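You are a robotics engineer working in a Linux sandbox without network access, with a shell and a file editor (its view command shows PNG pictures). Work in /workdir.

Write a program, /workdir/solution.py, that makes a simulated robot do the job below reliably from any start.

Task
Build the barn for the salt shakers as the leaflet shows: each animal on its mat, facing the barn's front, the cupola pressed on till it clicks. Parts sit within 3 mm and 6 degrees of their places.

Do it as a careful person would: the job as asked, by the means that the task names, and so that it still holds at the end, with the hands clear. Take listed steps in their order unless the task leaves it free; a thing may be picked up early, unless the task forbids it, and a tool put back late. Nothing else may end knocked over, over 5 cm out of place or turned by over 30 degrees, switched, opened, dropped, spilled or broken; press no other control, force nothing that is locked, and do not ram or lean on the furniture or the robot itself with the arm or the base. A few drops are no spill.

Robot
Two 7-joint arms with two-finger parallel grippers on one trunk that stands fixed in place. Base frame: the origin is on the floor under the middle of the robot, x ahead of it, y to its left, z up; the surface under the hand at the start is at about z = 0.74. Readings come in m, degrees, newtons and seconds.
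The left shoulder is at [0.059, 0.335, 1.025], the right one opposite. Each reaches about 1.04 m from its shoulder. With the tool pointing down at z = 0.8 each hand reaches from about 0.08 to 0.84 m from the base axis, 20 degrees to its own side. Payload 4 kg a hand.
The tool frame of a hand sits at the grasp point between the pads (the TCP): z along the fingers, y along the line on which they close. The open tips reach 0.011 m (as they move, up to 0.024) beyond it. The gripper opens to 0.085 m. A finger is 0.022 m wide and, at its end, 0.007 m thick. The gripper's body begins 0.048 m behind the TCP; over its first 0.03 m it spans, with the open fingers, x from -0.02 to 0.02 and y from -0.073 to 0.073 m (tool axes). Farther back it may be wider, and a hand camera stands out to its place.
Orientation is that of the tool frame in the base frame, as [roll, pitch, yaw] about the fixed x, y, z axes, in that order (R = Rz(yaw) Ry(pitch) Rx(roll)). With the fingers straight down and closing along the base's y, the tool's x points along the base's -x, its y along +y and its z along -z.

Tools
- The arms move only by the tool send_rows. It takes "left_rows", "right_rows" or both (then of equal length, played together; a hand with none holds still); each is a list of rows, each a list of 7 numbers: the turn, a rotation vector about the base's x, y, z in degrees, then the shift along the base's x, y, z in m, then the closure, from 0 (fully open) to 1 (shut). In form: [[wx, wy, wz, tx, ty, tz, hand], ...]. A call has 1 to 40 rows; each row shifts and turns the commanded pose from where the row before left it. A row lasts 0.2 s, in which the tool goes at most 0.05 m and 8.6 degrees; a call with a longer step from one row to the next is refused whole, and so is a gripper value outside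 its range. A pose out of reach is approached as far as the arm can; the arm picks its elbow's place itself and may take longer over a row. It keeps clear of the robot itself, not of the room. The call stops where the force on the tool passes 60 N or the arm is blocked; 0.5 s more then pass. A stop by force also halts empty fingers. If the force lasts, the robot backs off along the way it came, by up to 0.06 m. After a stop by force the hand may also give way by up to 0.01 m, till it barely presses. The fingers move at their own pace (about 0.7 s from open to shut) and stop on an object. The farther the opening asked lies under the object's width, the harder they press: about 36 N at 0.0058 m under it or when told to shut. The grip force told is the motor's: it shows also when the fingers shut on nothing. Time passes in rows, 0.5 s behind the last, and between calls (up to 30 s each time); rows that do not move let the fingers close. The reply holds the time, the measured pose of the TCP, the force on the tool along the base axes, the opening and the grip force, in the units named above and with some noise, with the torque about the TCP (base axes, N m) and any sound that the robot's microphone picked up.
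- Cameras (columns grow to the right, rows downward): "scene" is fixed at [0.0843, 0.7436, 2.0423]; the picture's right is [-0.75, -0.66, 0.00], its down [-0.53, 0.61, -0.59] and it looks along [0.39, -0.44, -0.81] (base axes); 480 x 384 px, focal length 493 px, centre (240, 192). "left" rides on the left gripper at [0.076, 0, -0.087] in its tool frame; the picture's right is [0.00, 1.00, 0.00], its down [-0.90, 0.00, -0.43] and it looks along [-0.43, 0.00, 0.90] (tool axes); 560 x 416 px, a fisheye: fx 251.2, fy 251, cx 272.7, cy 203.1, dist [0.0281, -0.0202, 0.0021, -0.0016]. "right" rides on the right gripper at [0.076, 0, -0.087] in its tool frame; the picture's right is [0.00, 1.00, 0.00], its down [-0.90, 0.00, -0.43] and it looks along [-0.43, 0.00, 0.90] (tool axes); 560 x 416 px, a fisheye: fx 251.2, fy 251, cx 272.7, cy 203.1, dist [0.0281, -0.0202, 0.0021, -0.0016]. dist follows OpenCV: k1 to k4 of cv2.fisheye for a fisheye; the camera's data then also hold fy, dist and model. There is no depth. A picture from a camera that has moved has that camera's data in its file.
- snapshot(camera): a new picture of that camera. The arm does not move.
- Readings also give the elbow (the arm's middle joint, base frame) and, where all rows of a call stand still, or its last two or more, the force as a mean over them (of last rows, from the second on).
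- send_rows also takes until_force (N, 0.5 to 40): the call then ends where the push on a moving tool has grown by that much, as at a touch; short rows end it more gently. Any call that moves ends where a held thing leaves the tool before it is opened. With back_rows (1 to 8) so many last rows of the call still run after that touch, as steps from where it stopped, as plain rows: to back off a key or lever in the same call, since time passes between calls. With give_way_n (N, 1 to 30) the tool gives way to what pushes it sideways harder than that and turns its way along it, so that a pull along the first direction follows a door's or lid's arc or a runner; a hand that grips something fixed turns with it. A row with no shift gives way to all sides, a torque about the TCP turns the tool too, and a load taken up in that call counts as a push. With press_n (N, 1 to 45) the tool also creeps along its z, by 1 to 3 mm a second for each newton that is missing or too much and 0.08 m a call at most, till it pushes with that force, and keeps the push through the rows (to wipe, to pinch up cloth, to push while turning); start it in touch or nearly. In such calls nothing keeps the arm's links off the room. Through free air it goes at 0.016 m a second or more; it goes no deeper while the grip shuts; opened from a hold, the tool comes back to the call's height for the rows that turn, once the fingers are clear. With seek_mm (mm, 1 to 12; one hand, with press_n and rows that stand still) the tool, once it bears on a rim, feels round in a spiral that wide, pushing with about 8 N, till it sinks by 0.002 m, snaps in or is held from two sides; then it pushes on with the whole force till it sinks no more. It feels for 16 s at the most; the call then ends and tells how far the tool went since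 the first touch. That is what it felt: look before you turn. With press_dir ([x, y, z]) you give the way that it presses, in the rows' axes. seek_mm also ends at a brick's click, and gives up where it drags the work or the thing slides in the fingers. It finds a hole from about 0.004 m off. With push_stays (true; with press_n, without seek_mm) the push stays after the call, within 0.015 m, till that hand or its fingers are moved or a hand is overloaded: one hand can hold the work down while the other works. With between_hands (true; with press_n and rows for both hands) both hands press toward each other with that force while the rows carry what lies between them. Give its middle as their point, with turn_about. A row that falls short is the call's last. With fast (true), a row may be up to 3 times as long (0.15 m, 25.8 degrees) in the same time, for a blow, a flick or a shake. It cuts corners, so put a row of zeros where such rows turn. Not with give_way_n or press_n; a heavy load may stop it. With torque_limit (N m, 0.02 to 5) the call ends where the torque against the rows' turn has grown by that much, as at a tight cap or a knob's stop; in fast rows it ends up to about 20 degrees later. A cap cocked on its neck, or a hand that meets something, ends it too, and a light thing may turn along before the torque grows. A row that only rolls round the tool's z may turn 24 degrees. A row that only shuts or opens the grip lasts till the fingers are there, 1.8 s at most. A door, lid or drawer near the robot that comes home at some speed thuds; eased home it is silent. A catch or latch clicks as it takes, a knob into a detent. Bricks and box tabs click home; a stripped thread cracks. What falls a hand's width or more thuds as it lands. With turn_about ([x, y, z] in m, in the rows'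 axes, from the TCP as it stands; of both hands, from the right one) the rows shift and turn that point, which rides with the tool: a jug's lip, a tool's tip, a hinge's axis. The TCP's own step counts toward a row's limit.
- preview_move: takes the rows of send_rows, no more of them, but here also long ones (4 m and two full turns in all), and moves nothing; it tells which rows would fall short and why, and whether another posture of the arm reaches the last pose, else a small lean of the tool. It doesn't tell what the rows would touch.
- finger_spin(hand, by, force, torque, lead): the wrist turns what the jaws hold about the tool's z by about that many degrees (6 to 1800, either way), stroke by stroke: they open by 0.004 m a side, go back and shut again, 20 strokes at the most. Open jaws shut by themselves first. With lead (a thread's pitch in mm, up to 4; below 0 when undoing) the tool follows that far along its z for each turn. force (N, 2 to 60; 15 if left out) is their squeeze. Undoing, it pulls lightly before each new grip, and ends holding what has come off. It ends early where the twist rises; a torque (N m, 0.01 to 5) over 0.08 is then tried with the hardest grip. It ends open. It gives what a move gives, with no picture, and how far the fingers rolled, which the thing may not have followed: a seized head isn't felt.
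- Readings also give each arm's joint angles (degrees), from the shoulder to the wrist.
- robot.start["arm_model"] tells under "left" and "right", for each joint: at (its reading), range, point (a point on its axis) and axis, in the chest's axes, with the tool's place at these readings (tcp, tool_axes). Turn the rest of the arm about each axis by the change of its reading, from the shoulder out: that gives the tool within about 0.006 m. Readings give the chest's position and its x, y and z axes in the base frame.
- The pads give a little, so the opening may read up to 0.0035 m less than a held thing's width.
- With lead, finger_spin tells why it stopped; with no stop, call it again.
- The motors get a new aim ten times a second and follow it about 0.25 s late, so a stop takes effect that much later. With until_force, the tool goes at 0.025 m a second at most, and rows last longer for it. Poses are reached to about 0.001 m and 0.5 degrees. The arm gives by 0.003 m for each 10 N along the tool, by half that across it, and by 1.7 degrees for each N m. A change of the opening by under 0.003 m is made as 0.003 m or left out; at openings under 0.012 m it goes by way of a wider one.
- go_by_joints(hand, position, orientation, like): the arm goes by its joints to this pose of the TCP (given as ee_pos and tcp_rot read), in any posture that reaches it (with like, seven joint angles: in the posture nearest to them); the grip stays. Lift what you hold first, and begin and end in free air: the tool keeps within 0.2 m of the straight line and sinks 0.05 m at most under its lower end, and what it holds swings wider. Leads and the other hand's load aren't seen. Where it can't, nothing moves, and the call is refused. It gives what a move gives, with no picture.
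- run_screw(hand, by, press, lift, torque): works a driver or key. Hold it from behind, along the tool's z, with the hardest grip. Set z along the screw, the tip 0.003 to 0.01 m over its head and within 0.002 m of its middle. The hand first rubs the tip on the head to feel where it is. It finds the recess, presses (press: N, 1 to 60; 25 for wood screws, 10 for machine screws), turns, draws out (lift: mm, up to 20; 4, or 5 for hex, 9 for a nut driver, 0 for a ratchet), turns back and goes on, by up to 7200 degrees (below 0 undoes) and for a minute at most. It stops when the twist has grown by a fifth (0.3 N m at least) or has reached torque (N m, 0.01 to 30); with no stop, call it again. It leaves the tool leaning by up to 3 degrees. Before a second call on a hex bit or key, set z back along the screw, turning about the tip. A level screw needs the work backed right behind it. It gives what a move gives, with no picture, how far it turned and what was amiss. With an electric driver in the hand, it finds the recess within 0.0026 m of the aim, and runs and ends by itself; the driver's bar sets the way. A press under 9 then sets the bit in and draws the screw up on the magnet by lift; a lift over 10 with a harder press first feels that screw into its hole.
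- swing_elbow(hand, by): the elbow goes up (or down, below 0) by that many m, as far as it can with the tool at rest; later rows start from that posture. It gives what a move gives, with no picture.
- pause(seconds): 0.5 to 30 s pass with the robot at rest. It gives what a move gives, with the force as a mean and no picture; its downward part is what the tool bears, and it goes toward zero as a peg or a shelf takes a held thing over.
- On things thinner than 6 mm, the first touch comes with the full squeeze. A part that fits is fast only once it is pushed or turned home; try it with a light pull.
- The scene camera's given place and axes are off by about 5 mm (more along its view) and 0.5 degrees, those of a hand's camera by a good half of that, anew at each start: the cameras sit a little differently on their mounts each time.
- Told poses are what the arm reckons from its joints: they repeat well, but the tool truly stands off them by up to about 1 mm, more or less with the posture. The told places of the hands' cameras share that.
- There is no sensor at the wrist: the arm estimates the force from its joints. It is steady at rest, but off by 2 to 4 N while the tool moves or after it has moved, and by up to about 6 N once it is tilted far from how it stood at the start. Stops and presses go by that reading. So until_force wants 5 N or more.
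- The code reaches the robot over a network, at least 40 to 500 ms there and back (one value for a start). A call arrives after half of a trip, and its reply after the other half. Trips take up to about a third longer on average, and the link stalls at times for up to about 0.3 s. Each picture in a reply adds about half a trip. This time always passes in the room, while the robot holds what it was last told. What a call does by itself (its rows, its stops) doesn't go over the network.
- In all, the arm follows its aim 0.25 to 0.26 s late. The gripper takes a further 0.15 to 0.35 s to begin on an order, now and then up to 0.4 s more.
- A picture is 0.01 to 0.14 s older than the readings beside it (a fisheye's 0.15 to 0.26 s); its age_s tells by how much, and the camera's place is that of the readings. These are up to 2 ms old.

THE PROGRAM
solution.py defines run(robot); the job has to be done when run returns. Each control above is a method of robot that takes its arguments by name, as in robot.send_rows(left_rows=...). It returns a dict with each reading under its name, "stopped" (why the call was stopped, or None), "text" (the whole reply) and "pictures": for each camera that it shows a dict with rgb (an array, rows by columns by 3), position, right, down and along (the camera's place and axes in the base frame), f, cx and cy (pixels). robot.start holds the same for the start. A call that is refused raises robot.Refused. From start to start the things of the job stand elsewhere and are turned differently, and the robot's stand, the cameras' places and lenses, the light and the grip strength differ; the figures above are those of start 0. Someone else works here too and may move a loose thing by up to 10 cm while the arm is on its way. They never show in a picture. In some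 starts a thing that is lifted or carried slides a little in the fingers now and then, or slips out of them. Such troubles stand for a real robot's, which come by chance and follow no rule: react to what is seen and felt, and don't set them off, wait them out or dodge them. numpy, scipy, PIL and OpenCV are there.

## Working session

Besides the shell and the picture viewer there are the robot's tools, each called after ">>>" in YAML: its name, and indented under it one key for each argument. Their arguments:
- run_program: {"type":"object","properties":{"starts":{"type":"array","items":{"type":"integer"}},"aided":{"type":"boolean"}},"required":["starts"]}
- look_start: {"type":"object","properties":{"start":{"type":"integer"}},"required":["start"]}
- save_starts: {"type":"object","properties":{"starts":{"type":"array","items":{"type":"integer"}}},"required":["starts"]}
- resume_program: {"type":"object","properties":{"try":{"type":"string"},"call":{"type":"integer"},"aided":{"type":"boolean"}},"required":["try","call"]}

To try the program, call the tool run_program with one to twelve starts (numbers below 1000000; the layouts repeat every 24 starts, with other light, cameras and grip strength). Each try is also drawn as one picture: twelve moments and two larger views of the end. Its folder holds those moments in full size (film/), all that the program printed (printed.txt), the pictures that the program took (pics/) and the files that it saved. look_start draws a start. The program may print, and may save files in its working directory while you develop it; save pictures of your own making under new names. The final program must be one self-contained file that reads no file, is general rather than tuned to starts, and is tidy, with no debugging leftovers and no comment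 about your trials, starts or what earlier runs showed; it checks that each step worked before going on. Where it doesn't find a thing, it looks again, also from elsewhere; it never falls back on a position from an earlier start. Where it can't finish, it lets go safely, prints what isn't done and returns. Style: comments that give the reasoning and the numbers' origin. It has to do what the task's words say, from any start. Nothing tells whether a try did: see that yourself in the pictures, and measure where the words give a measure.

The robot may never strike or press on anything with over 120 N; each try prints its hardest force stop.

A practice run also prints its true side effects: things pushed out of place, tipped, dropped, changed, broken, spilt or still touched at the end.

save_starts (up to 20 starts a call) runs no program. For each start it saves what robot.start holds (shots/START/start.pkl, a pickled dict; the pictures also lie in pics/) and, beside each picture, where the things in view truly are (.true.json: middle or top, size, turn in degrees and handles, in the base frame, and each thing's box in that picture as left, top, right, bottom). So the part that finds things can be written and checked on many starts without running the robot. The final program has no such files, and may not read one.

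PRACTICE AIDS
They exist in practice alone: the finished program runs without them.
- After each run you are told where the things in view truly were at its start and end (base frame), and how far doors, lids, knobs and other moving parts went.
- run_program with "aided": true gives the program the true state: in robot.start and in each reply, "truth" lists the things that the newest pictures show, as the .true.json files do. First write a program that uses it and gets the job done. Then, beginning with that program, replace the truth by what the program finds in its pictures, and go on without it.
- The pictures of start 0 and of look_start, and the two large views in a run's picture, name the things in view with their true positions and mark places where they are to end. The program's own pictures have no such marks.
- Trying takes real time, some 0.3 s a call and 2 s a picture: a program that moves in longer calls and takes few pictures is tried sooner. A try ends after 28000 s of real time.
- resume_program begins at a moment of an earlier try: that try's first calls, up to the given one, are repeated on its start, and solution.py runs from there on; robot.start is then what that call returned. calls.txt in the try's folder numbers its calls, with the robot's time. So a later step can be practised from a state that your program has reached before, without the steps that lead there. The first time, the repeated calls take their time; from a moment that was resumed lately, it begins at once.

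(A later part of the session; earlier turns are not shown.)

```bash
cd /workdir; grep -v "   \. " runs/026_start102/log.txt | cut -c1-220 | awk '/===== vane/{f=1} f' | head -70; grep -v "   \. " runs/026_start102/log.txt | grep -n "vane" | head -30 | cut -c1-200
```

```text
 562 1469.2 ===== vane
 562 1469.2 plan vane ('4.0', 'left', array([ 461.5, -267.3,  827.5]))  cpu 1
 566 1484.5 refit vane False p0.40 moved [ 0.  0. -0. -0.] at [ 445.  -198.2  746.2   -0.6]
 566 1484.5 !! take the vane is not where it was
 566 1484.5 !! fit_in the vane is not where it was
 566 1484.5 !!!!! RECOVER vane the vane is not where it was
 575 1507.5 shows loft True p0.69
 575 1507.5 shows roof True p0.73
 575 1507.5 search vane ([],) p0.85 (array([ 444.4, -198.1,  746.2,   -0.1]), array([ 0. ,  1. , -0.2])) cpu 2
 575 1507.5 shows loft True p0.69
 575 1507.5 shows roof True p0.73
 575 1507.5 ===== vane
 575 1507.5 plan vane ('4.1', 'right', array([ 464.7, -214. ,  834.2]))  cpu 1
 578 1520.1 refit vane True p0.85 moved [0.3 0.  0.2 0.1] at [ 444.7 -198.3  746.2   -0.7]
 578 1520.1 GRIP vane right tip [ 0.  -5.6 -6.7] w 12.0 lean 8 open 32 margin 8.0
 581 1525.4 refit vane True p0.78 moved [-0.3  0.   0.1 -0.1] at [ 444.4 -198.4  746.2   -0.1]
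 591 1547.3 measure vane views [590, 591] p0.43 shift [ 0.4  0.4 -0.   1.  -1.9 -1. ] rel 
 591 1547.3 GRIP vane left tip [-11.    0.   13.7] w 3.0 lean 26 open 23 margin 5.6
 599 1568.2 !! fit_in the vane has slipped out of the fingers
 599 1568.2 !!!!! RECOVER vane the vane has slipped out of the fingers
 610 1603.3 shows right end wall True p0.87
 610 1603.3 shows loft True p0.72
 610 1603.3 shows roof True p0.68
 610 1603.3 search vane ([],) p0.18 (array([ 325.6, -164.7,  746.2,  -86.3]), array([ 0. , -1. , -0.2])) cpu 2
 610 1603.3 search vane ([],) p0.00 (array([ 465.8, -213.5,  981.4, -138.4]), array([-0.4,  0.4,  0.8])) cpu 0
 610 1603.3 search vane ([],) p0.10 (array([ 583.4, -163.5,  774.3, -128.7]), array([ 0.1, -0.1,  1. ])) cpu 14
 610 1603.3 search vane ([],) p0.16 (array([ 551.6, -125. ,  771.8,  -85.3]), array([-0.1, -0.7,  0.7])) cpu 34
 615 1649.0 shows right end wall True p0.89
 615 1649.0 shows loft True p0.77
 615 1649.0 shows roof True p0.76
 615 1649.0 search vane ([],) p0.19 (array([ 325.4, -164.9,  746.2,  -87.2]), array([ 0. , -1. , -0.2])) cpu 4
 615 1649.0 search vane ([],) p0.00 (array([ 467.4, -217.6,  976.9, -140.2]), array([-0.4,  0.4,  0.9])) cpu 0
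 615 1649.0 search vane ([],) p0.11 (array([ 561.7, -137.9,  773.6,  -83.3]), array([-0.1,  0. ,  1. ])) cpu 20
 615 1649.0 search vane ([],) p0.12 (array([ 576.9, -105.1,  768.3,  -50.6]), array([-0.6,  0.6,  0.6])) cpu 51
 633 1721.1 search vane ((),) p0.48 (array([ 385.9,  635.5,  746.2, -170.9]), array([ 0. , -1. , -0.2])) cpu 12
 633 1721.1 search vane ((),) p0.00 (array([ 466. , -202.5,  976.3, -147.4]), array([-0.5,  0.1,  0.9])) cpu 0
 633 1721.1 search vane ((),) p0.42 (array([ 572.5, -130.1,  879.3,  -45.7]), array([-0.1, -0.1, -1. ])) cpu 66
 633 1721.1 search vane ((),) p0.33 (array([745.3, 357.4, 767.6, -99.6]), array([ 0. , -0.9, -0.5])) cpu 200
 633 1721.1 ===== vane
 633 1721.1 plan vane ('3.9', 'left', array([ 457.5, -267.7,  827.5]))  cpu 1
 637 1762.9 refit vane False p0.25 moved [-0.  0.  0. -0.] at [ 385.9  635.5  746.2 -170.9]
 637 1762.9 !! take the vane is not where it was
 637 1762.9 !! fit_in the vane is not where it was
 637 1762.9 !!!!! RECOVER vane the vane is not where it was
 646 1786.5 search vane ([],) p0.32 (array([401. , 633.5, 746.2,  -5.4]), array([ 0. ,  1. , -0.2])) cpu 1
 646 1786.5 search vane ([],) p0.31 (array([ 393.7,  634.3,  738.3, -172.8]), array([ 0. , -1. ,  0.1])) cpu 0
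 646 1786.5 search vane ([],) p0.39 (array([347.4, 571.8, 761.7, 144.4]), array([ 1. , -0.1,  0.1])) cpu 4
 646 1786.5 search vane ([],) p0.32 (array([347.5, 528.4, 747. , -98.6]), array([0.8, 0.1, 0.6])) cpu 11
 651 1817.8 search vane ([],) p0.25 (array([401. , 633.6, 746.2,  -5.4]), array([ 0. ,  1. , -0.2])) cpu 4
 651 1817.8 search vane ([],) p0.24 (array([ 394.3,  634.8,  738.2, -173.1]), array([ 0. , -1. ,  0.1])) cpu 0
 651 1817.8 search vane ([],) p0.19 (array([ 382. ,  725.9,  766.2, -100.4]), array([ 1. , -0. ,  0.1])) cpu 14
 651 1817.8 search vane ([],) p0.29 (array([192.9, 723.9, 749.6, -65.8]), array([-0.7,  0. ,  0.7])) cpu 39
 668 1881.7 search vane ((),) p0.50 (array([407.8, 636.4, 746.2,  -4.7]), array([ 0. ,  1. , -0.2])) cpu 12
 668 1881.7 search vane ((),) p0.47 (array([ 386.5,  630.8,  748.4, -173.2]), array([ 0. , -1. , -0.1])) cpu 0
 668 1881.7 search vane ((),) p0.27 (array([747.5, 369.5, 759.6,   1.5]), array([ 0.1,  1. , -0.1])) cpu 67
 668 1881.7 search vane ((),) p0.36 (array([743.4, 357.2, 770.4, -98.9]), array([ 0. , -0.8, -0.5])) cpu 190
 668 1881.7 ===== vane
 668 1881.7 plan vane ('4.2', 'left', array([ 461.5, -267.8,  827.5]))  cpu 1
 672 1923.1 refit vane False p0.26 moved [-0.  0.  0. -0.] at [407.8 636.4 746.2  -4.7]
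 672 1923.1 !! take the vane is not where it was
 672 1923.1 !! fit_in the vane is not where it was
 672 1923.1 !!!!! RECOVER vane the vane is not where it was
 681 1946.5 search vane ([],) p0.28 (array([368.3, 607.8, 746.2,  76.2]), array([ 0. , -1. , -0.2])) cpu 1
 681 1946.5 search vane ([],) p0.25 (array([413.5, 627.5, 743.8,  -2.7]), array([-0. ,  1. ,  0.1])) cpu 0
 681 1946.5 search vane ([],) p0.37 (array([401.3, 777.6, 768.5, -90.9]), array([ 1. , -0. , -0.1])) cpu 4
 681 1946.5 search vane ([],) p0.36 (array([347.8, 606.9, 782.9, -79.4]), array([ 0.6, -0. , -0.8])) cpu 10
 686 1976.3 search vane ([],) p0.21 (array([368.5, 608.5, 746.2,  75.3]), array([ 0. , -1. , -0.2])) cpu 3
 686 1976.3 search vane ([],) p0.15 (array([415.1, 629.6, 741.3,  -6.7]), array([0. , 1. , 0.1])) cpu 0
 686 1976.3 search vane ([],) p0.26 (array([467.6, 825.7, 770.1,  76.2]), array([-0.1,  0.1, -1. ])) cpu 13
 686 1976.3 search vane ([],) p0.32 (array([498.5, 443.8, 782.7, -31.1]), array([-0.5,  0.6, -0.6])) cpu 37
12:  19   44.1 search vane (800,) p0.87 (array([ 530.2, -192.7,  746.2,  162. ]), array([ 0. ,  1. , -0.2])) cpu 7
14:  19   44.1 plan vane ('0.0', 'right', None)  cpu 0
15:  21   78.5 refit vane True p0.73 moved [ 0.6 -0.2 -1.4 -0.1] at [ 529.2 -193.9  746.2  162.3]
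17:  21   78.5 GRIP vane right tip [ 0.  -6.3 -4.4] w 12.0 lean 0 open 32 margin 8.0
18:  24   83.8 refit vane True p0.65 moved [-0.   0.1  0.3 -0. ] at [ 529.4 -193.6  746.2  162.4]
19:  34  106.6 measure vane views [34, 33] p0.61 shift [ 0.2  0.3  0.9  1.8 -0.8  0.1] rel 
21:  40  117.5 refit vane True p0.50 moved [ 0.3 -0.1 -0.7  0.1] at [ 445.  -198.2  746.2   -0.6]
311: 562 1469.2 ===== vane
312: 562 1469.2 plan vane ('4.0', 'left', array([ 461.5, -267.3,  827.5]))  cpu 1
313: 566 1484.5 refit vane False p0.40 moved [ 0.  0. -0. -0.] at [ 445.  -198.2  746.2   -0.6]
314: 566 1484.5 !! take the vane is not where it was
315: 566 1484.5 !! fit_in the vane is not where it was
316: 566 1484.5 !!!!! RECOVER vane the vane is not where it was
319: 575 1507.5 search vane ([],) p0.85 (array([ 444.4, -198.1,  746.2,   -0.1]), array([ 0. ,  1. , -0.2])) cpu 2
322: 575 1507.5 ===== vane
323: 575 1507.5 plan vane ('4.1', 'right', array([ 464.7, -214. ,  834.2]))  cpu 1
324: 578 1520.1 refit vane True p0.85 moved [0.3 0.  0.2 0.1] at [ 444.7 -198.3  746.2   -0.7]
325: 578 1520.1 GRIP vane right tip [ 0.  -5.6 -6.7] w 12.0 lean 8 open 32 margin 8.0
326: 581 1525.4 refit vane True p0.78 moved [-0.3  0.   0.1 -0.1] at [ 444.4 -198.4  746.2   -0.1]
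327: 591 1547.3 measure vane views [590, 591] p0.43 shift [ 0.4  0.4 -0.   1.  -1.9 -1. ] rel 
328: 591 1547.3 GRIP vane left tip [-11.    0.   13.7] w 3.0 lean 26 open 23 margin 5.6
329: 599 1568.2 !! fit_in the vane has slipped out of the fingers
330: 599 1568.2 !!!!! RECOVER vane the vane has slipped out of the fingers
334: 610 1603.3 search vane ([],) p0.18 (array([ 325.6, -164.7,  746.2,  -86.3]), array([ 0. , -1. , -0.2])) cpu 2
335: 610 1603.3 search vane ([],) p0.00 (array([ 465.8, -213.5,  981.4, -138.4]), array([-0.4,  0.4,  0.8])) cpu 0
336: 610 1603.3 search vane ([],) p0.10 (array([ 583.4, -163.5,  774.3, -128.7]), array([ 0.1, -0.1,  1. ])) cpu 14
337: 610 1603.3 search vane ([],) p0.16 (array([ 551.6, -125. ,  771.8,  -85.3]), array([-0.1, -0.7,  0.7])) cpu 34
341: 615 1649.0 search vane ([],) p0.19 (array([ 325.4, -164.9,  746.2,  -87.2]), array([ 0. , -1. , -0.2])) cpu 4
342: 615 1649.0 search vane ([],) p0.00 (array([ 467.4, -217.6,  976.9, -140.2]), array([-0.4,  0.4,  0.9])) cpu 0
343: 615 1649.0 search vane ([],) p0.11 (array([ 561.7, -137.9,  773.6,  -83.3]), array([-0.1,  0. ,  1. ])) cpu 20
```

View /workdir/runs/026_start102/film.png

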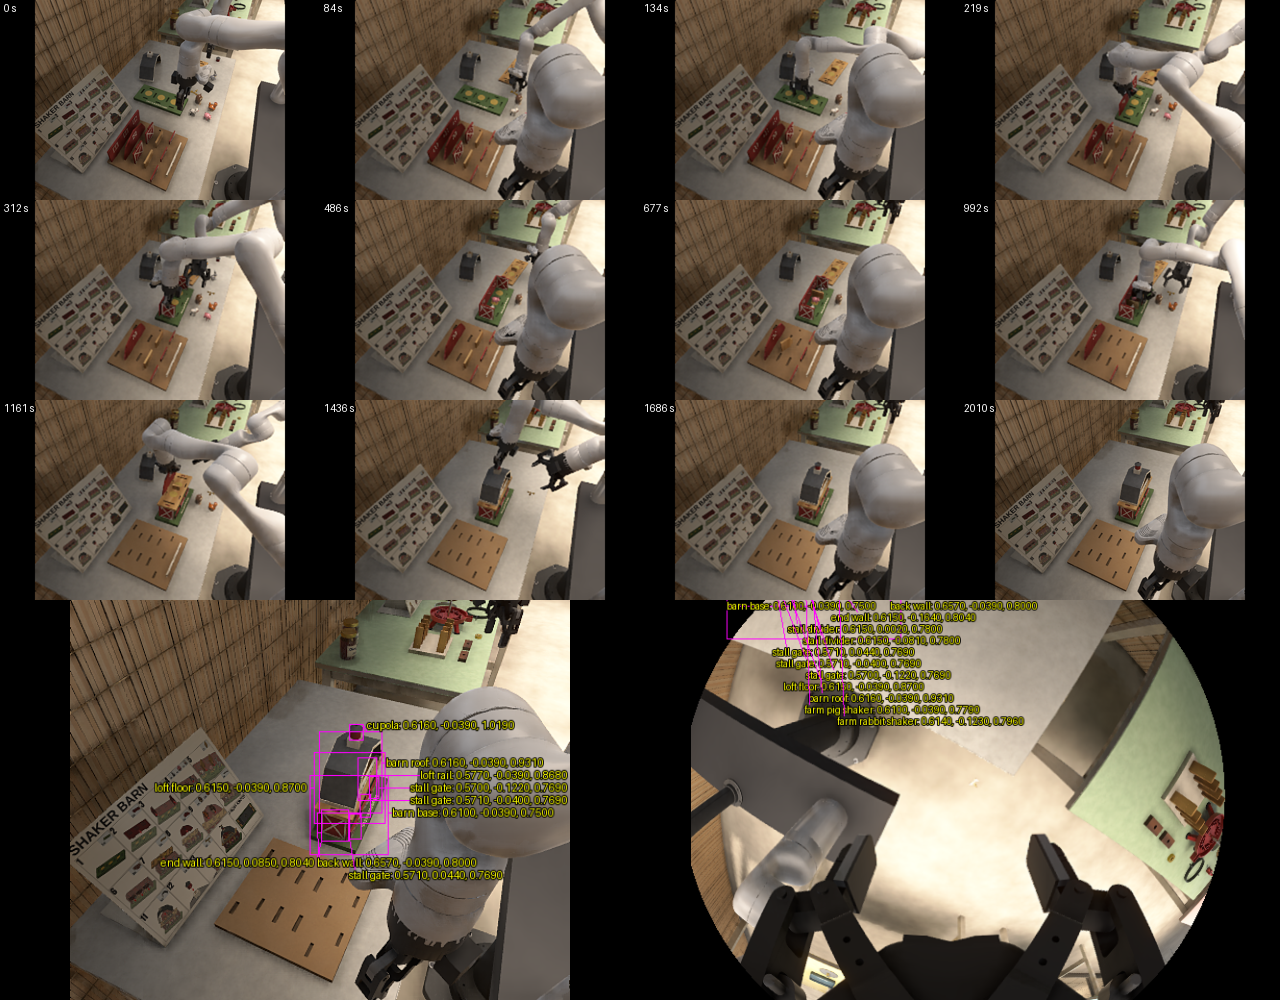

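```bash
cd /workdir; awk '$1>=578 && $1<=601' runs/026_start102/log.txt | cut -c1-260; echo; for s in 92 94 99 101 102; do echo == $s; grep -B6 "left the tool" runs/026_start$s/log.txt | grep -v "refit\|shows" | cut -c1-170; done
```

```text
 578 1520.1 refit vane True p0.85 moved [0.3 0.  0.2 0.1] at [ 444.7 -198.3  746.2   -0.7]
 578 1520.1 GRIP vane right tip [ 0.  -5.6 -6.7] w 12.0 lean 8 open 32 margin 8.0
 579 1521.8    . r 4  [ 444.7 -204.   843.5] F [-1.2  1.6 -0.6] w31.8 q [-18  36 -44 112  27  40  50] 
 580 1525.4    . r 15 {'until_force': 7} [ 444.5 -193.7  773.5] F [-1.6  1.5 -0.6] w31.8 q [-11  43 -35 115  34  29  43] 
 581 1525.4 refit vane True p0.78 moved [-0.3  0.   0.1 -0.1] at [ 444.4 -198.4  746.2   -0.1]
 582 1527.2    . r 5  [ 444.8 -193.8  773.3] F [-1.   1.4 -0.2] w31.8 q [-11  43 -35 115  34  29  44] 
 583 1529.4    . r 8 {'until_force': 7} [ 445.  -194.   764.5] F [-1.3  2.2  1.7] w31.8 q [-10  44 -34 115  34  28  43] stopped in row 8 (right hand): the force on the tool changed by as much as was asked; the commanded pose now lies on the row's line, as far 
 584 1530.2    . r 1  [ 444.9 -194.4  765.5] F [-0.8  2.1  0.5] w31.8 q [-10  44 -34 115  34  28  43] 
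 585 1531.7    . r 1  [ 444.9 -194.3  765.5] F [-0.9  2.1  0.6] w12.6 q [-10  44 -34 115  34  28  43] 
 586 1533.2    . r 5 {'until_force': 20} [ 445.7 -194.3  781.5] F [-1.6  1.6 -0.7] w12.6 q [-12  42 -36 115  33  30  44] 
 587 1540.5    . r 33  [ 477.8 -228.8  836.4] F [-2.3 -1.   0.8] w12.6 q [-28  68 -27  76 -23  86 -12] 
 588 1545.9    . l 24  [ 443.9 -170.1  933.1] F [-0.2 -0.5  0.8] w22.6 q [ 37  35 -22  88  17  34 -94] 
 589 1547.3    . l 4  [ 443.6 -170.   935.7] F [-0.6 -1.1  0.6] w22.6 q [ 37  35 -22  88  16  34 -94] 
 591 1547.3 measure vane views [590, 591] p0.43 shift [ 0.4  0.4 -0.   1.  -1.9 -1. ] rel 
 591 1547.3 GRIP vane left tip [-11.    0.   13.7] w 3.0 lean 26 open 23 margin 5.6
 592 1550.0    . l 5  [ 446.4 -168.2  935.7] F [ 0.9 -2.  -0.6] w22.6 q [ 34  36 -25  88  15  34 -90] 
 593 1553.8    . l 16 {'until_force': 7} [ 459.6 -197.3  871.5] F [ 0.8  0.  -0.5] w22.6 q [ 38  43 -20  86  17  28 -91] 
 594 1555.2    . l 1  [ 459.3 -196.5  871.7] F [ 1.   0.1 -0.2] w3.0 q [ 38  43 -20  86  17  28 -91] 
 595 1556.4    . r 1  [ 477.5 -228.6  835.6] F [-1.7 -1.5  1.3] w25.9 q [-28  68 -27  76 -23  86 -12] 
 596 1559.2    . r 11  [ 509.4 -283.8  865.1] F [-1.3 -1.2  1. ] w25.9 q [-30  69 -26  64 -22  98 -14] 
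 597 1563.8    . r 20  [ 370.1 -489.  1109.8] F [-2.   1.3 -1.1] w85.1 q [-60   7 -37  89   4  86  52] 
 598 1566.6    . l 32  [ 459.4 -195.9 1041.1] F [ 0.1  2.  -1.7] w0.0 q [ 36  34 -26  70  13  53 -88] heard: thud | stopped in row 12 (left hand): the held thing left the tool; the commanded pose is now the measured one
 599 1568.2    . r pause  [ 370.2 -489.  1109.7] F [-2.   1.4 -1. ] w85.1 q [-60   7 -37  89   4  86  52] heard: thud, thud, thud
 599 1568.2 !! fit_in the vane has slipped out of the fingers
 599 1568.2 !!!!! RECOVER vane the vane has slipped out of the fingers
 600 1569.8    . r pause  [ 370.2 -489.  1109.7] F [-2.   1.4 -1. ] w85.1 q [-60   7 -37  89   4  86  52] 
 601 1575.2    . l 24  [ 368.9  489.7 1108.9] F [-0.3 -2.3 -0.3] w85.1 q [-36   5  -9  90   1  85  57] 

== 92
 169  458.3    . l 4  [570.3 343.7 913.6] F [-1.6  0.4 -0.2] w27.5 q [ 17  36  32  86 -20  64 -62] 
 170  459.7    . l 4  [571.9 343.2 912.9] F [-1.1  0.5 -0.9] w27.5 q [ 17  36  32  85 -20  64 -62] 
 171  463.4    . l 15 {'until_force': 7} [571.8 343.4 842. ] F [-0.9  0.8  0.2] w27.5 q [ 16  42  29  90 -23  54 -60] 
 173  465.4    . l 1  [571.9 343.4 842.3] F [-1.   0.8  0.3] w8.2 q [ 16  42  29  90 -23  54 -60] 
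 174  467.0    . l 5 {'until_force': 20} [571.9 343.5 858.3] F [-0.1  1.2 -2.5] w8.2 q [ 16  40  30  89 -22  56 -61] 
 175  469.2    . l 27  [572.3 343.6 974.1] F [ 0.9  0.  -0.2] w0.0 q [ 17  33  32  79 -18  73 -65] heard: thud | stopped in row 9 (left hand): the held thing left the too
--
 339  907.7 GRIP middle gate left tip [19.  0.  6.] w 6.0 lean 0 open 26 margin 6.3
 340  909.7    . l 4  [462.  287.  857.2] F [-0.1 -0.7  0. ] w25.8 q [ 16  28  13 110  -9  43 102] 
 341  913.3    . l 15 {'until_force': 7} [462.5 287.1 787.4] F [ 0.8 -0.9  0.4] w25.8 q [ 13  36  10 114 -11  32 103] 
 343  915.2    . l 1  [462.1 287.1 787.6] F [ 1.  -0.8  0.3] w6.1 q [ 13  36  10 114 -11  32 103] 
 344  916.9    . l 5 {'until_force': 20} [462.  287.5 803.5] F [ 0.4  0.6 -0.3] w6.1 q [ 14  34  12 113 -11  34 104] 
 345  919.0    . l 21  [461.8 287.5 901. ] F [-0.7 -0.5 -1.6] w0.0 q [ 16  23  13 107  -7  51 100] stopped in row 7 (left hand): the held thing left the tool; the command
--
 451 1184.5 GRIP hen right tip [  0.  -12.8  39.6] w 15.8 lean 0 open 36 margin 8.0
 452 1186.3    . r 4  [ 669.9 -485.9  874.1] F [ 0.7 -0.4 -2.2] w36.0 q [  7  59  55  58 -45  81 -72] 
 453 1190.0    . r 15 {'until_force': 7} [ 670.7 -485.6  804.1] F [ 0.5 -1.2 -1.1] w36.0 q [  7  64  54  62 -48  74 -69] 
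 454 1191.4    . r 1  [ 670.8 -485.7  804.4] F [ 0.6 -1.2 -0.9] w16.0 q [  7  64  54  62 -48  74 -69] 
 455 1193.1    . r 5 {'until_force': 20} [ 670.7 -485.7  819.4] F [-0.1 -0.3 -2.8] w16.0 q [  7  63  54  62 -48  75 -70] 
 456 1195.2    . r 40  [ 670.4 -486.1  919.5] F [ 0.1 -0.6 -1.3] w0.0 q [  6  56  55  54 -43  86 -74] stopped in row 7 (right hand): the held thing left the tool; the com
== 94
 315  824.2    . l 5  [ 617.   -76.9 1012.6] F [ 2.5  0.4 -1.1] w6.0 q [  9  58 -58  42  24  79  54] 
 316  828.5    . r 18  [ 446.8 -110.7  997.5] F [-1.   0.2  1.9] w85.2 q [ 46   9  -4 120  53  41  13] 
 318  828.5 measure gable views [318, 317] p0.42 shift [ 75.5  -0.3  48.6  -0.  -57.5   0. ] rel [ 74.4  -0.  101.1  -0.  -57.4  -0. ]
 319  840.4    . l 40  [ 615.3  -79.2 1003. ] F [1.7 0.  5.4] w6.0 q [ 34  66 -42   4  37 108  59] 
 320  850.6    . l 40  [ 597.1  -70.6 1000. ] F [-1.6 -3.4 21.8] w6.0 q [ 42  68 -36   2  49 113  59] 
 321  853.2    . l 19  [596.2 -66.9 979.1] F [ 0.2 -1.   1.4] w0.0 q [ 43  70 -38   2  54 113  59] stopped in row 8 (left hand): the held thing left the tool; the command
== 99
  52  163.3    . l 32  [591.6  19.4 886.9] F [ 1.9 -1.2 -4.6] w73.6 q [ 22  60 -19  40  10  91 146] 
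  53  168.1    . l 20 {'until_force': 7} [590.9  20.2 797. ] F [ 1.7  1.5 -4.7] w73.6 q [ 21  65 -19  47  11  80 147] 
  54  172.5    . r 17  [ 533.8 -141.1  889.7] F [2.1 0.6 0.4] w85.1 q [-18  42 -12 121 -92  49 110] 
  55  174.1    . r 4  [ 532.2 -141.8  888.1] F [2.6 0.2 1.1] w85.1 q [-18  42 -12 121 -92  50 111] 
  57  174.1 measure base views [57, 56] p0.91 shift [ 0.2  0.8 -5.7  6.4 -0.1 -0. ] rel 
  58  181.3    . l 14  [592.6  19.6 802.9] F [ 0.8 -1.6 -5.3] w73.6 q [ 21  71 -20  33   9  93 149] 
  59  183.1    . l 12 {'until_force': 8} [592.2  20.5 784.7] F [ 0.  -0.4  0.4] w63.7 q [ 21  72 -20  34   9  91 149] stopped in row 7 (left hand): the held thing left th
  60  185.0    . r pause  [ 532.1 -141.8  888.3] F [2.6 0.1 0.8] w85.1 q [-18  42 -12 121 -92  50 111] 
  60  185.0 !! lower the base has slipped out of the fingers
  60  185.0 !! lay_base the base has slipped out of the fingers
  60  185.0 !!!!! RECOVER base the base has slipped out of the fingers
  61  186.8    . r pause  [ 532.1 -141.8  888.3] F [2.6 0.2 0.9] w85.1 q [-18  42 -12 121 -92  50 111] 
  62  187.9    . l 5  [592.7  20.5 809.5] F [ 1.   1.2 -1.4] w0.0 q [ 21  71 -20  33   9  94 149] stopped in row 2 (left hand): the held thing left the tool; the commande
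== 101
 166  460.4    . l 4  [780.4 -25.4 778.5] F [-0.8  0.6 -0.4] w76.7 q [  25   72   15   37  -33   56 -132] 
 167  462.7    . l 8 {'until_force': 7} [780.9 -25.2 770.7] F [-2.5  1.5  5.3] w77.5 q [  25   72   15   37  -33   55 -131] 
 168  463.6    . l 1  [780.9 -25.2 770.7] F [-2.2  1.5  5.2] w77.5 q [  25   72   15   37  -33   55 -131] 
 169  465.6    . l 1  [780.6 -25.8 771.4] F [-3.7  0.8  5.8] w74.0 q [  25   72   15   37  -33   55 -131] 
 170  467.3    . l 5 {'until_force': 20} [780.1 -24.3 782.3] F [-0.4 -0.3 -6.1] w74.0 q [  25   71   15   37  -33   56 -132] 
 171  475.6    . l 38  [484.1  71.9 932.4] F [ 1.6  0.4 -4.1] w74.0 q [ 25  48  -5  59  -4  96 -18] 
 172  478.8    . l 29 {'until_force': 7} [483.6  71.5 876.8] F [ 0.8 -0.4  1.1] w32.8 q [ 25  52  -5  63  -4  89 -18] stopped in row 12 (left hand): the held thing left t
== 102
 231  602.4 GRIP left divider left tip [-14.   0.  22.] w 8.0 lean 0 open 28 margin 8.0
 232  604.1    . l 4  [599.4 360.6 872.7] F [ 0.2 -1.7  2.2] w28.1 q [ 14  42  30  82 -22  61 -68] 
 233  607.8    . l 15 {'until_force': 7} [598.7 359.9 802.3] F [ 0.3 -0.2  1.4] w28.1 q [ 13  48  29  86 -26  53 -65] 
 235  609.6    . l 1  [598.8 359.9 802.7] F [ 0.4 -0.1  1.7] w8.1 q [ 13  48  29  86 -26  53 -65] 
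 236  611.2    . l 5 {'until_force': 20} [599.  360.4 818.6] F [-0.4 -1.8  0.5] w8.1 q [ 13  47  29  85 -26  55 -65] 
 237  615.0    . l 26  [610.7 186.6 944.2] F [ 0.1 -0.7  1.9] w0.0 q [ 25  40  21  69 -14  73 -51] heard: thud | stopped in row 17 (left hand): the held thing left the to
--
 592 1550.0    . l 5  [ 446.4 -168.2  935.7] F [ 0.9 -2.  -0.6] w22.6 q [ 34  36 -25  88  15  34 -90] 
 593 1553.8    . l 16 {'until_force': 7} [ 459.6 -197.3  871.5] F [ 0.8  0.  -0.5] w22.6 q [ 38  43 -20  86  17  28 -91] 
 594 1555.2    . l 1  [ 459.3 -196.5  871.7] F [ 1.   0.1 -0.2] w3.0 q [ 38  43 -20  86  17  28 -91] 
 595 1556.4    . r 1  [ 477.5 -228.6  835.6] F [-1.7 -1.5  1.3] w25.9 q [-28  68 -27  76 -23  86 -12] 
 596 1559.2    . r 11  [ 509.4 -283.8  865.1] F [-1.3 -1.2  1. ] w25.9 q [-30  69 -26  64 -22  98 -14] 
 597 1563.8    . r 20  [ 370.1 -489.  1109.8] F [-2.   1.3 -1.1] w85.1 q [-60   7 -37  89   4  86  52] 
 598 1566.6    . l 32  [ 459.4 -195.9 1041.1] F [ 0.1  2.  -1.7] w0.0 q [ 36  34 -26  70  13  53 -88] heard: thud | stopped in row 12 (left hand): the held thing left the
```

```bash
cd /workdir; cat src/g_scene.py; sed -n 44,70p src/f_grasps.py
```

```text
# ----------------------------------------------------------------------------
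# The scene: where each thing is thought to be, and how that is kept up to date.
# ----------------------------------------------------------------------------

# How each loose thing can rest on the table, first as it is laid out. Large and plain things come first, for the search.
RESTS = {"rack": [pose(z=TABLE_Z + 16)], "base": [pose(z=TABLE_Z + 20)], "loft": [pose(z=TABLE_Z + LOFT_THICK)],
         "roof": [pose(z=TABLE_Z + TAB)], "leaflet": [pose(z=TABLE_Z + 6, roll=-30)],
         **dict.fromkeys(("owl", "hen", "pig", "cupola", "rabbit", "cow"), [pose(z=TABLE_Z)]),
         "vane": [pose(z=TABLE_Z + 6.2, roll=roll) for roll in (VANE_ROLL, -VANE_ROLL)]}
# From close by, a thing in its place has a presence of 0.5 to 0.9, and an empty place one under 0.35.
THERE = 0.43
# The boards repeat themselves, though: laid one stall off, the bare base still has 0.63.
BARE_BOARD_THERE, LADEN_BOARD_THERE = 0.68, 0.55
CAMERA_ERROR = (0.6, 0.6, 0.6, 0.15, 0.15, 0.15)       # the arm's 1 mm at most, and what calibrating leaves
FALLEN = (30, 30, 15, 25, 25, 30)
TABLE_MIDDLE = np.array([600, 0])
ELBOW_ROOM = 18     # left between the barn and what waits beside it; the knuckles overhang the base by 14
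# Where the hands look from to see it all, as (x, y to the hand's own side, z, yaw, lean): they cover the table twice.
SURVEY = {"left": [(500, 360, 1040, 15, 0), (660, 330, 1120, 90, 0), (520, 120, 1040, 0, 0)],
          "right": [(500, 360, 1040, -15, 0), (680, 330, 1050, -15, 15), (660, 30, 1050, 0, 20), (500, 30, 1040, 0, 0)]}


Floor = collections.namedtuple("Floor", "height colour centre reach")     # over the table, and where to search on it


def kit(name):
    """A thing as it is at the start, as (shape, pose) parts: the rack is full."""
    inmates = RACK_PLACES if name == "rack" else {}
    return [(SHAPES[name], np.eye(4)), *((SHAPES[part], pose(*at)) for part, at in inmates.items())]


def placed(parts, T):
    return [(shape, T @ place) for shape, place in parts]


def settlings(shape):
    """The eight ways up to which a rounded thing rolls most often: from any way up, it goes to where its middle lies lower."""
    skin, ups = shape.skin(2.5), ball((0, 0, 0), 1, RED).skin(0.09)
    heights = -(ups @ (skin - skin.mean(0)).T).min(1)
    ends = np.where(ups @ ups.T > math.cos(math.radians(15)), heights, np.inf).argmin(1)
    for _ in range(6):
        ends = ends[ends]
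    return [ups[end] for end, _ in collections.Counter(ends).most_common(8)]


def tumbles(name, askew):
    """Ways for a thing to lie on the table: as it would by itself, or with an edge or a corner of its frame's cube up."""
    shape = SHAPES[name]
    ups = [np.array(up) for up in itertools.product((-1, 0, 1), repeat=3) if any(up) and (np.count_nonzero(up) > 1) == askew]
    turns = [inv(aimed(np.zeros(3), up)) for up in (settlings(shape) if name in ANIMALS and not askew else ups)]
    return [raised(T, TABLE_Z - bounds([(shape, T)])[0][2]) for T in turns]


def tippings(name):
    """Ways for a thing to be about as it was. In its slots a plate can lean by 30 degrees, or tip onto a corner."""
    if name not in RACK_PLACES:
        return [np.eye(4)]
    corners = [pose(x) @ pose(pitch=np.sign(x) * tip) @ pose(-x) for x in (-20, 20) for tip in (18, 36) if SHAPES[name].high[0] < 40]
    return [pose(roll=lean) for lean in range(-30, 31, 10)] + [pose(roll=lean) @ T for T in corners for lean in (-12, 12)]


def likeliest(findings):
    return max(findings, key=lambda found: found[0], default=(0, None))


class Scene:
    def __init__(self):
        self.poses, self.supports = {}, {}      # a thing without a support rests on the table, or where it fell
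        self.extent = None                      # two corners of a rectangle that is known to be table
        self.faint = {}                         # the presence that has to do for a thing which shows badly
        self.doubted = {}                       # the presence that a thing had when it was last missed

    def copy(self):
        twin = copy.copy(self)
        twin.poses, twin.supports = dict(self.poses), dict(self.supports)
        return twin

    def add(self, name, T, support=None):
        self.poses[name], self.supports[name] = T, support

    def enter(self, name, T):
        """Add a thing as it is at the start. The table stands square to the
        robot, so the rectangle round all that stands on it is part of it."""
        self.add(name, T)
        for part, at in RACK_PLACES.items() if name == "rack" else ():
            self.add(part, T @ pose(*at), name)
        if name != "leaflet":
            corners = np.array([*bounds([(SHAPES[name], T)]), *(self.extent or ())])
            self.extent = corners.min(0), corners.max(0)

    def remove(self, name):
        del self.poses[name], self.supports[name]

    def stack(self, name):
        """A thing and all that stands on it."""
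        return [name] + [top for other, support in self.supports.items() if support == name for top in self.stack(other)]

    def foot(self, name):
        return self.foot(self.supports[name]) if self.supports[name] else name

    def things(self, but=()):
        return [(SHAPES[name], T) for name, T in self.poses.items() if name not in but]

    def parts(self, name):
        return [(SHAPES[top], inv(self.poses[name]) @ self.poses[top]) for top in self.stack(name)]

    def move(self, name, T):
        by = T @ inv(self.poses[name])
        for top in self.stack(name):
            self.poses[top] = by @ self.poses[top]

    def room(self, but=()):
        return Room([TABLE, *self.things(but)])

    def rack_place(self, name):
        return self.poses["rack"] @ pose(*RACK_PLACES[name])

    def mark(self, name):
        """A function that tells where a thing stands now, also after its support has been moved."""
        T, support = self.poses[name], self.supports[name]
        if not support:
            return lambda: T
        relative = inv(self.poses[support]) @ T
        return lambda: self.poses[support] @ relative

    def fallen(self, name):
        """Whether a thing has no support and does not rest on the table as it should."""
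        return not (self.supports[name] or any(np.allclose(self.poses[name][2], rest[2], atol=0.01) for rest in RESTS.get(name, ())))

    def floors(self, centre, reach, but=()):
        """What a thing may lie on near a place, the highest first: the boards, and the table."""
        floors = [Floor(0, TABLE_GREY, centre, reach)]
        for name in {"loft", "base", "rack"} & set(self.poses) - set(but):
            shape, T = SHAPES[name], self.poses[name]
            if shape.outside(apply(inv(T), [(*centre, T[2, 3])]))[0] < reach:
                area = (T[:2, 3], shape.radius) if shape.radius < reach else (centre, reach)
                floors.append(Floor(T[2, 3] - TABLE_Z, shape.solids[0].colour, *area))
        return sorted(floors, key=lambda floor: -floor.height)

    def sockets(self, name):
        """A part's places in the rack and in the barn, which it may have dropped into."""
        return ([self.rack_place(name)] if name in RACK_PLACES else []) + (
            [self.poses["base"] @ STEPS[name].places[0]] if name in STEPS and "base" in self.poses else [])

    def asked(self, name):
        """The presence that a thing needs to count as being there."""
        board = LADEN_BOARD_THERE if len(self.stack(name)) > 1 else BARE_BOARD_THERE
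        return min(board if name in ("base", "loft") and not self.supports[name] else THERE, self.faint.get(name, 1))

    def spots(self, step, but=(), more=()):
        """Free places on the table, as (cost, x, y): the cost is for being near to things or to the table's edge."""
        room, probe = Room([*self.things(but), *more]), Shape(lathe([(25, 0), (25, 200)], RED, sides=8))
        low, high = (corner[:2] for corner in self.extent)
        for x, y in itertools.product(np.arange(low[0] + 15, min(high[0] - 15, 740), step), np.arange(low[1] + 15, high[1] - 15, step)):
            gap = room.gap([(probe, pose(x, y, TABLE_Z))], min(60, *((x, y) - low + 20), *(high + 20 - (x, y))))
            if gap > ELBOW_ROOM:
                yield ((60 - gap) / 20) ** 2, x, y

    def refit(self, name, pictures, loads=(), levels=(5, 3, 1.7, 1)):
        """Correct where a thing stands on the table; tell whether the pictures let it be about where it was."""
        old, parts, others = self.poses[name], self.parts(name), [*self.things(self.stack(name)), *loads]
        T = fit(parts, old, pictures, others, levels=levels).pose
        if not within(old, T, 8, 15):       # too far to be trusted: it may have caught on something else
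            T = old
        seen = presence(placed(parts, T), pictures, others)
        if seen >= max(THERE, self.asked(name)):
            self.move(name, T)
            return True
        self.doubted[name] = presence(placed(parts, T), pictures, others, doubt=1)
        return self.doubted[name] >= self.asked(name)

    def shows(self, name, pictures, but=()):
        """Whether the pictures let a thing be where it is thought to be, give or take the play in a slot."""
        thing, others = [(SHAPES[name], np.eye(4))], self.things([name, *but])
        T = fit(thing, self.poses[name], pictures, others, (1, 1, 1, 1, 1, 1), levels=(3, 1.7)).pose
        self.doubted[name] = presence(placed(thing, T), pictures, others, doubt=1)
        return self.doubted[name] >= min(THERE, self.asked(name))

    def align(self, support, pictures, loads=()):
        """Take out what each camera's told pose is off by, so that whatever
        is then measured in the pictures is measured from this support."""
        others = [*self.things(self.stack(support)), *loads]
        for picture in pictures:
            camera = picture.camera
            parts = placed(self.parts(support), inv(camera) @ self.poses[support])
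            picture.move(camera @ inv(fit(parts, camera, [picture], others, CAMERA_ERROR, levels=(1.7, 1)).pose))

    def search(self, name, pictures, centre, reach, but=()):
        """(presence, pose) of the likeliest place where a thing rests on the table as it should, within reach of a centre."""
        parts, rests = (self.parts(name), RESTS[name]) if name in self.poses else (kit(name), RESTS[name][:1])
        known = self.things([*self.stack(name), *but])
        room, large = Room(known), SHAPES[name].radius > 180
        # A board with things on it has most likely just been nudged, and it has not been turned round.
        guesses = [self.poses[name]] if name in self.poses and len(parts) > 1 else []
        for rest in rests:
            seen = (T for T, _ in candidates(parts, [rest], pictures, known, centre, reach)
                    if room.clears(placed(parts, T), -8) and (len(parts) == 1 or within(T, self.poses.get(name, T), math.inf, 90)))
            guesses += itertools.islice(seen, 4)
        fitted = (fit(parts, guess, pictures, known, levels=(6, 3, 1.7) if large else (3, 1.7)).pose for guess in guesses)
        return likeliest((presence(placed(parts, T), pictures, known), T) for T in fitted if room.clears(placed(parts, T), -3))

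    def sighted(self, name, pictures, centre, reach, askew, but):
        """Rough poses of a thing that may lie any way up, on the table or on other things."""
        shape, rests = SHAPES[name], tumbles(name, askew)
        parts, known = [(shape, np.eye(4))], self.things([name, *but])
        room, floors = Room([TABLE, *known]), self.floors(centre, reach, [name, *but])
        for floor in floors:
            seen = candidates(parts, [raised(T, floor.height) for T in rests], pictures, known, floor.centre, floor.reach, floor.colour)
            for T, eye in seen[:8 + 8 // len(floors)]:
                # Where that level is taken up by other things, it is nearer to the camera that saw it.
                way = unit(eye - apply(T, shape.middle))
                yield from itertools.islice((U for U in (shifted(T, way * by) for by in range(0, 200, 6))
                                             if room.clears(placed(parts, U), -5)), 1)

    def search_fallen(self, name, pictures, guesses, but):
        """(presence, pose) of the likeliest way for a thing to lie, from some rough poses."""
        shape = SHAPES[name]
        parts, known = [(shape, np.eye(4))], self.things([name, *but])
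        # It has to rest on something. Its tabs may be in a slot, and an animal's ears sink into what it lies on.
        room, sunk = Room([TABLE, *known]), 8 if name in ANIMALS else TAB + 1

        def fitted(guess, levels):
            return fit(parts, guess, pictures, known, FALLEN, pose(*apply(guess, shape.middle)), levels)

        def refined(guess):
            T = fitted(guess, (3, 1.7, 1.7, 1)).pose
            return presence(placed(parts, T), pictures, known) * (-sunk < room.gap(placed(parts, T), 8) < 6), T
        rough = sorted((fitted(T, (6, 4, 3)) for T in guesses), key=lambda found: -found.score)
        best = likeliest(refined(found.pose) for found in rough[:6])
        if best[0] > 0.3 and shape in (END_WALL, DIVIDER, GATE, RAIL):
            # Only the tabs tell their tops from their feet. Right over its slots, a plate does not stand on its head.
            face = best[1] @ pose(z=WALL_HIGH / 2 if shape is END_WALL else shape.high[2] / 2)
            best = max(best, refined(face @ pose(pitch=180) @ inv(face) @ best[1]),
                       key=lambda found: found[0] + 0.1 * any(apart(found[1], T)[0] < 6 for T in self.sockets(name)))
        return best

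    def locate(self, name, pictures, centre, reach, but=(), least=THERE, quick=False):
        """Search for a thing, in the less likely ways of lying only as long as it is not plainly seen. Tell whether it was found."""
        best = self.search(name, pictures, centre, reach, but) if name in RESTS else (0, None)
        haunts = [T @ tip for T in self.sockets(name) + ([self.poses[name]] if name in self.poses else [])
                  if norm(T[:2, 3] - centre) < reach + SHAPES[name].radius for tip in tippings(name)]
        stages = [haunts, *(self.sighted(name, pictures, centre, reach, askew, but) for askew in (False, True))]
        for guesses in () if name in ("rack", "base") else stages[:1] if quick else stages:
            if best[0] < (0.75 if name in RACK_PLACES else 0.65):
                seen, T = self.search_fallen(name, pictures, guesses, but)
                # With more freedom a fit is always a little better, and among so many ways to lie a false one can reach 0.5.
                best = (seen, T) if seen > max(best[0] + 0.05, 0.53 * (guesses is not haunts)) else best
        if best[0] >= least:
            self.note(name, best[1])
        return best[0] >= least

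    def note(self, name, T):
        """Put a thing where a search has found it."""
        if name not in self.poses:
            return self.enter(name, T)
        old, support, doubted = self.poses[name], None, self.doubted.pop(name, 1)
        if name in RACK_PLACES:         # a plate looks the same from both faces
            T = min((T, T @ pose(yaw=180)), key=lambda twin: apart(old, twin)[1])
        if within(old, T, 3, 181 if name == "cupola" else 6):
            # It was there all along, in a glare perhaps. Less will have to do in close pictures of it.
            self.faint[name] = min(self.faint.get(name, 1), 0.75 * doubted)
            support = self.supports[name]
        if name in RACK_PLACES and within(T, self.rack_place(name), 3, 3):
            T, support = self.rack_place(name), "rack"
        self.supports[name] = support
        self.move(name, T)

    def take_stock(self, name, pictures, reach):
        """Search for a thing round where it was, and for those on or near it that may have been knocked. Tell whether it was found."""
        def middle(thing):
            return apply(self.poses[thing], SHAPES[thing].middle)[:2]

        def near(thing):
            return thing not in (name, "leaflet", "rack", "base") and (
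                thing in self.stack(name) or norm(middle(thing) - middle(name)) < 100 + SHAPES[thing].radius)
        before = list(filter(near, self.poses))
        upset = [other for other in before if other not in self.stack(name) and not self.shows(other, pictures, [name])]
        # Those that have hardly moved are quickly found, and then their edges mislead the search no more.
        upset = [other for other in upset if not self.locate(other, pictures, middle(other), 30, [name, *upset], 0.6, quick=True)]
        if not self.locate(name, pictures, middle(name), reach, upset):
            return False
        upset = [other for other in self.poses if (other in before or near(other)) and not self.shows(other, pictures)]
        for index, other in enumerate(upset):
            # It may just be in shadow, so another place has to be much the likelier.
            self.locate(other, pictures, middle(other), 100, upset[index + 1:], max(THERE, self.doubted[other] + 0.25))
        return True


def viewpoints(hand, targets, others, unlike, allowed):
    """Up to three tool poses, best first, from which a hand's camera sees much of some things,
    and from another side than the cameras at the places `unlike`."""
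    low, high = bounds(targets)
    centre, size = (low + high) / 2, norm(high - low) / 2
    now = hand.aim @ hand.mount

    def worth(eye, hiders):
        pitch = size / norm(centre - eye) / 14
        owner = draw(View(aimed(eye, centre), pitch, -16 * pitch, -16 * pitch, 33, 33), targets + hiders)[2]
        baseline = min((min(angle(eye - centre, side * (old - centre)) for side in (1, -1)) for old in unlike), default=90)
        return math.sqrt(np.sum((owner >= 0) & (owner < len(targets)))) * pitch * min(baseline / 50, 1)

    def tool_for(eye):
        # The things are to appear over the fingers: in the picture's middle, or to one side of it.
        tools = [aimed(eye, centre) @ pose(yaw=roll) @ pose(roll=-8) @ pose(pitch=aside) @ inv(hand.mount)
                 for roll in range(0, 360, 30) for aside in (0, -28, 28)]
        eased = [(hand.arm.ease(T), T) for T in tools]
        usable = sorted(((apart(hand.aim, T)[1] / 120 - ease, index) for index, (ease, T) in enumerate(eased) if ease > 0.2 and T[2, 2] < -0.3))
        return next((tools[index] for _, index in usable[:6] if allowed(tools[index])), None)

    found = []
    ahead = apply(inv(now), centre)
    if ahead[2] > 0 and abs(ahead[0]) < 0.7 * ahead[2] and -0.5 < ahead[1] / ahead[2] < 0.1 and allowed(hand.aim):
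        found.append((1.5 * worth(now[:3, 3], others + hand.body(hand.aim)[:1]), hand.aim))       # staying saves a move
    eyes = [centre + pose(yaw=bearing, pitch=-rise)[:3, 0] * (size + distance)
            for bearing in range(0, 360, 24) for rise in (20, 40, 60, 85) for distance in (140, 210, 290)]
    tools = ((worth(eye, []), eye) for eye in eyes if norm(eye - hand.arm.shoulder) < REACH + 230)
    for bound, eye in sorted(tools, key=lambda option: -option[0]):
        if len(found) >= 3 and bound <= found[0][0]:
            break
        tool = tool_for(eye)
        if tool is not None:
            found = sorted([*found, (worth(eye, others), tool)], key=lambda option: -option[0])
    return [tool for value, tool in found[:3] if value > 0]
def plate_bites(offsets, heights, thickness):
    """Bites on a plate's faces, with the fingertips down to one of some heights: the first is the firmest."""
    return [grasp for x in offsets for rank, z in enumerate(heights)
            for grasp in bites((x, 0, z + 7), thickness, 7, cost=abs(x) / 100 + 0.3 * rank)]


def tipping_bites(offsets, z, top, thickness):
    """Bites that tip a plate about its foot, as its slots allow, which gains 7 of reach for each degree.
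    Tipped about any other line, it would jerk the loose rack and topple its neighbours."""
    return [Grasp(pose(roll=side) @ bite.tool, thickness + 2 * top * math.sin(math.radians(abs(side))),
                  bite.cost + 0.6 + abs(side) / 6, settled=bite)
            for bite in plate_bites(offsets, (z,), thickness) for side in (-10, -6, 6, 10)]


def vane_pinches(roll):
    """The lying vane's collar is 6.2 over the table. Pads that keep to the stem's side of it leave the arrow free
    for the other hand. Where something stands in their way, the collar's other side or the arrow's ends have to do."""
    return (pinches(pose(z=-5.5, roll=-roll), 12, 6.4, (-8, 0, 8))
            + pinches(pose(z=1, roll=-roll), 12, 5.8, (-32, -20, 20, 32), cost=0.3)
            + pinches(pose(z=5.5, roll=-roll), 12, 4.9, (-8, 0, 8), cost=0.6)
            + pinches(pose(z=ARROW_Z, roll=-roll), 52.2, 2.4, (-10, 0, 10), cost=1.4))


VANE_ROLL = 100         # it lies on its collar and the edge of its arrow
GRASPS = {
    # The base has nothing to hold but the 74.2 between two slots; the fingers go 6.4 into them.
    BASE: [grasp for x in (0, -STALL, STALL) for grasp in
```

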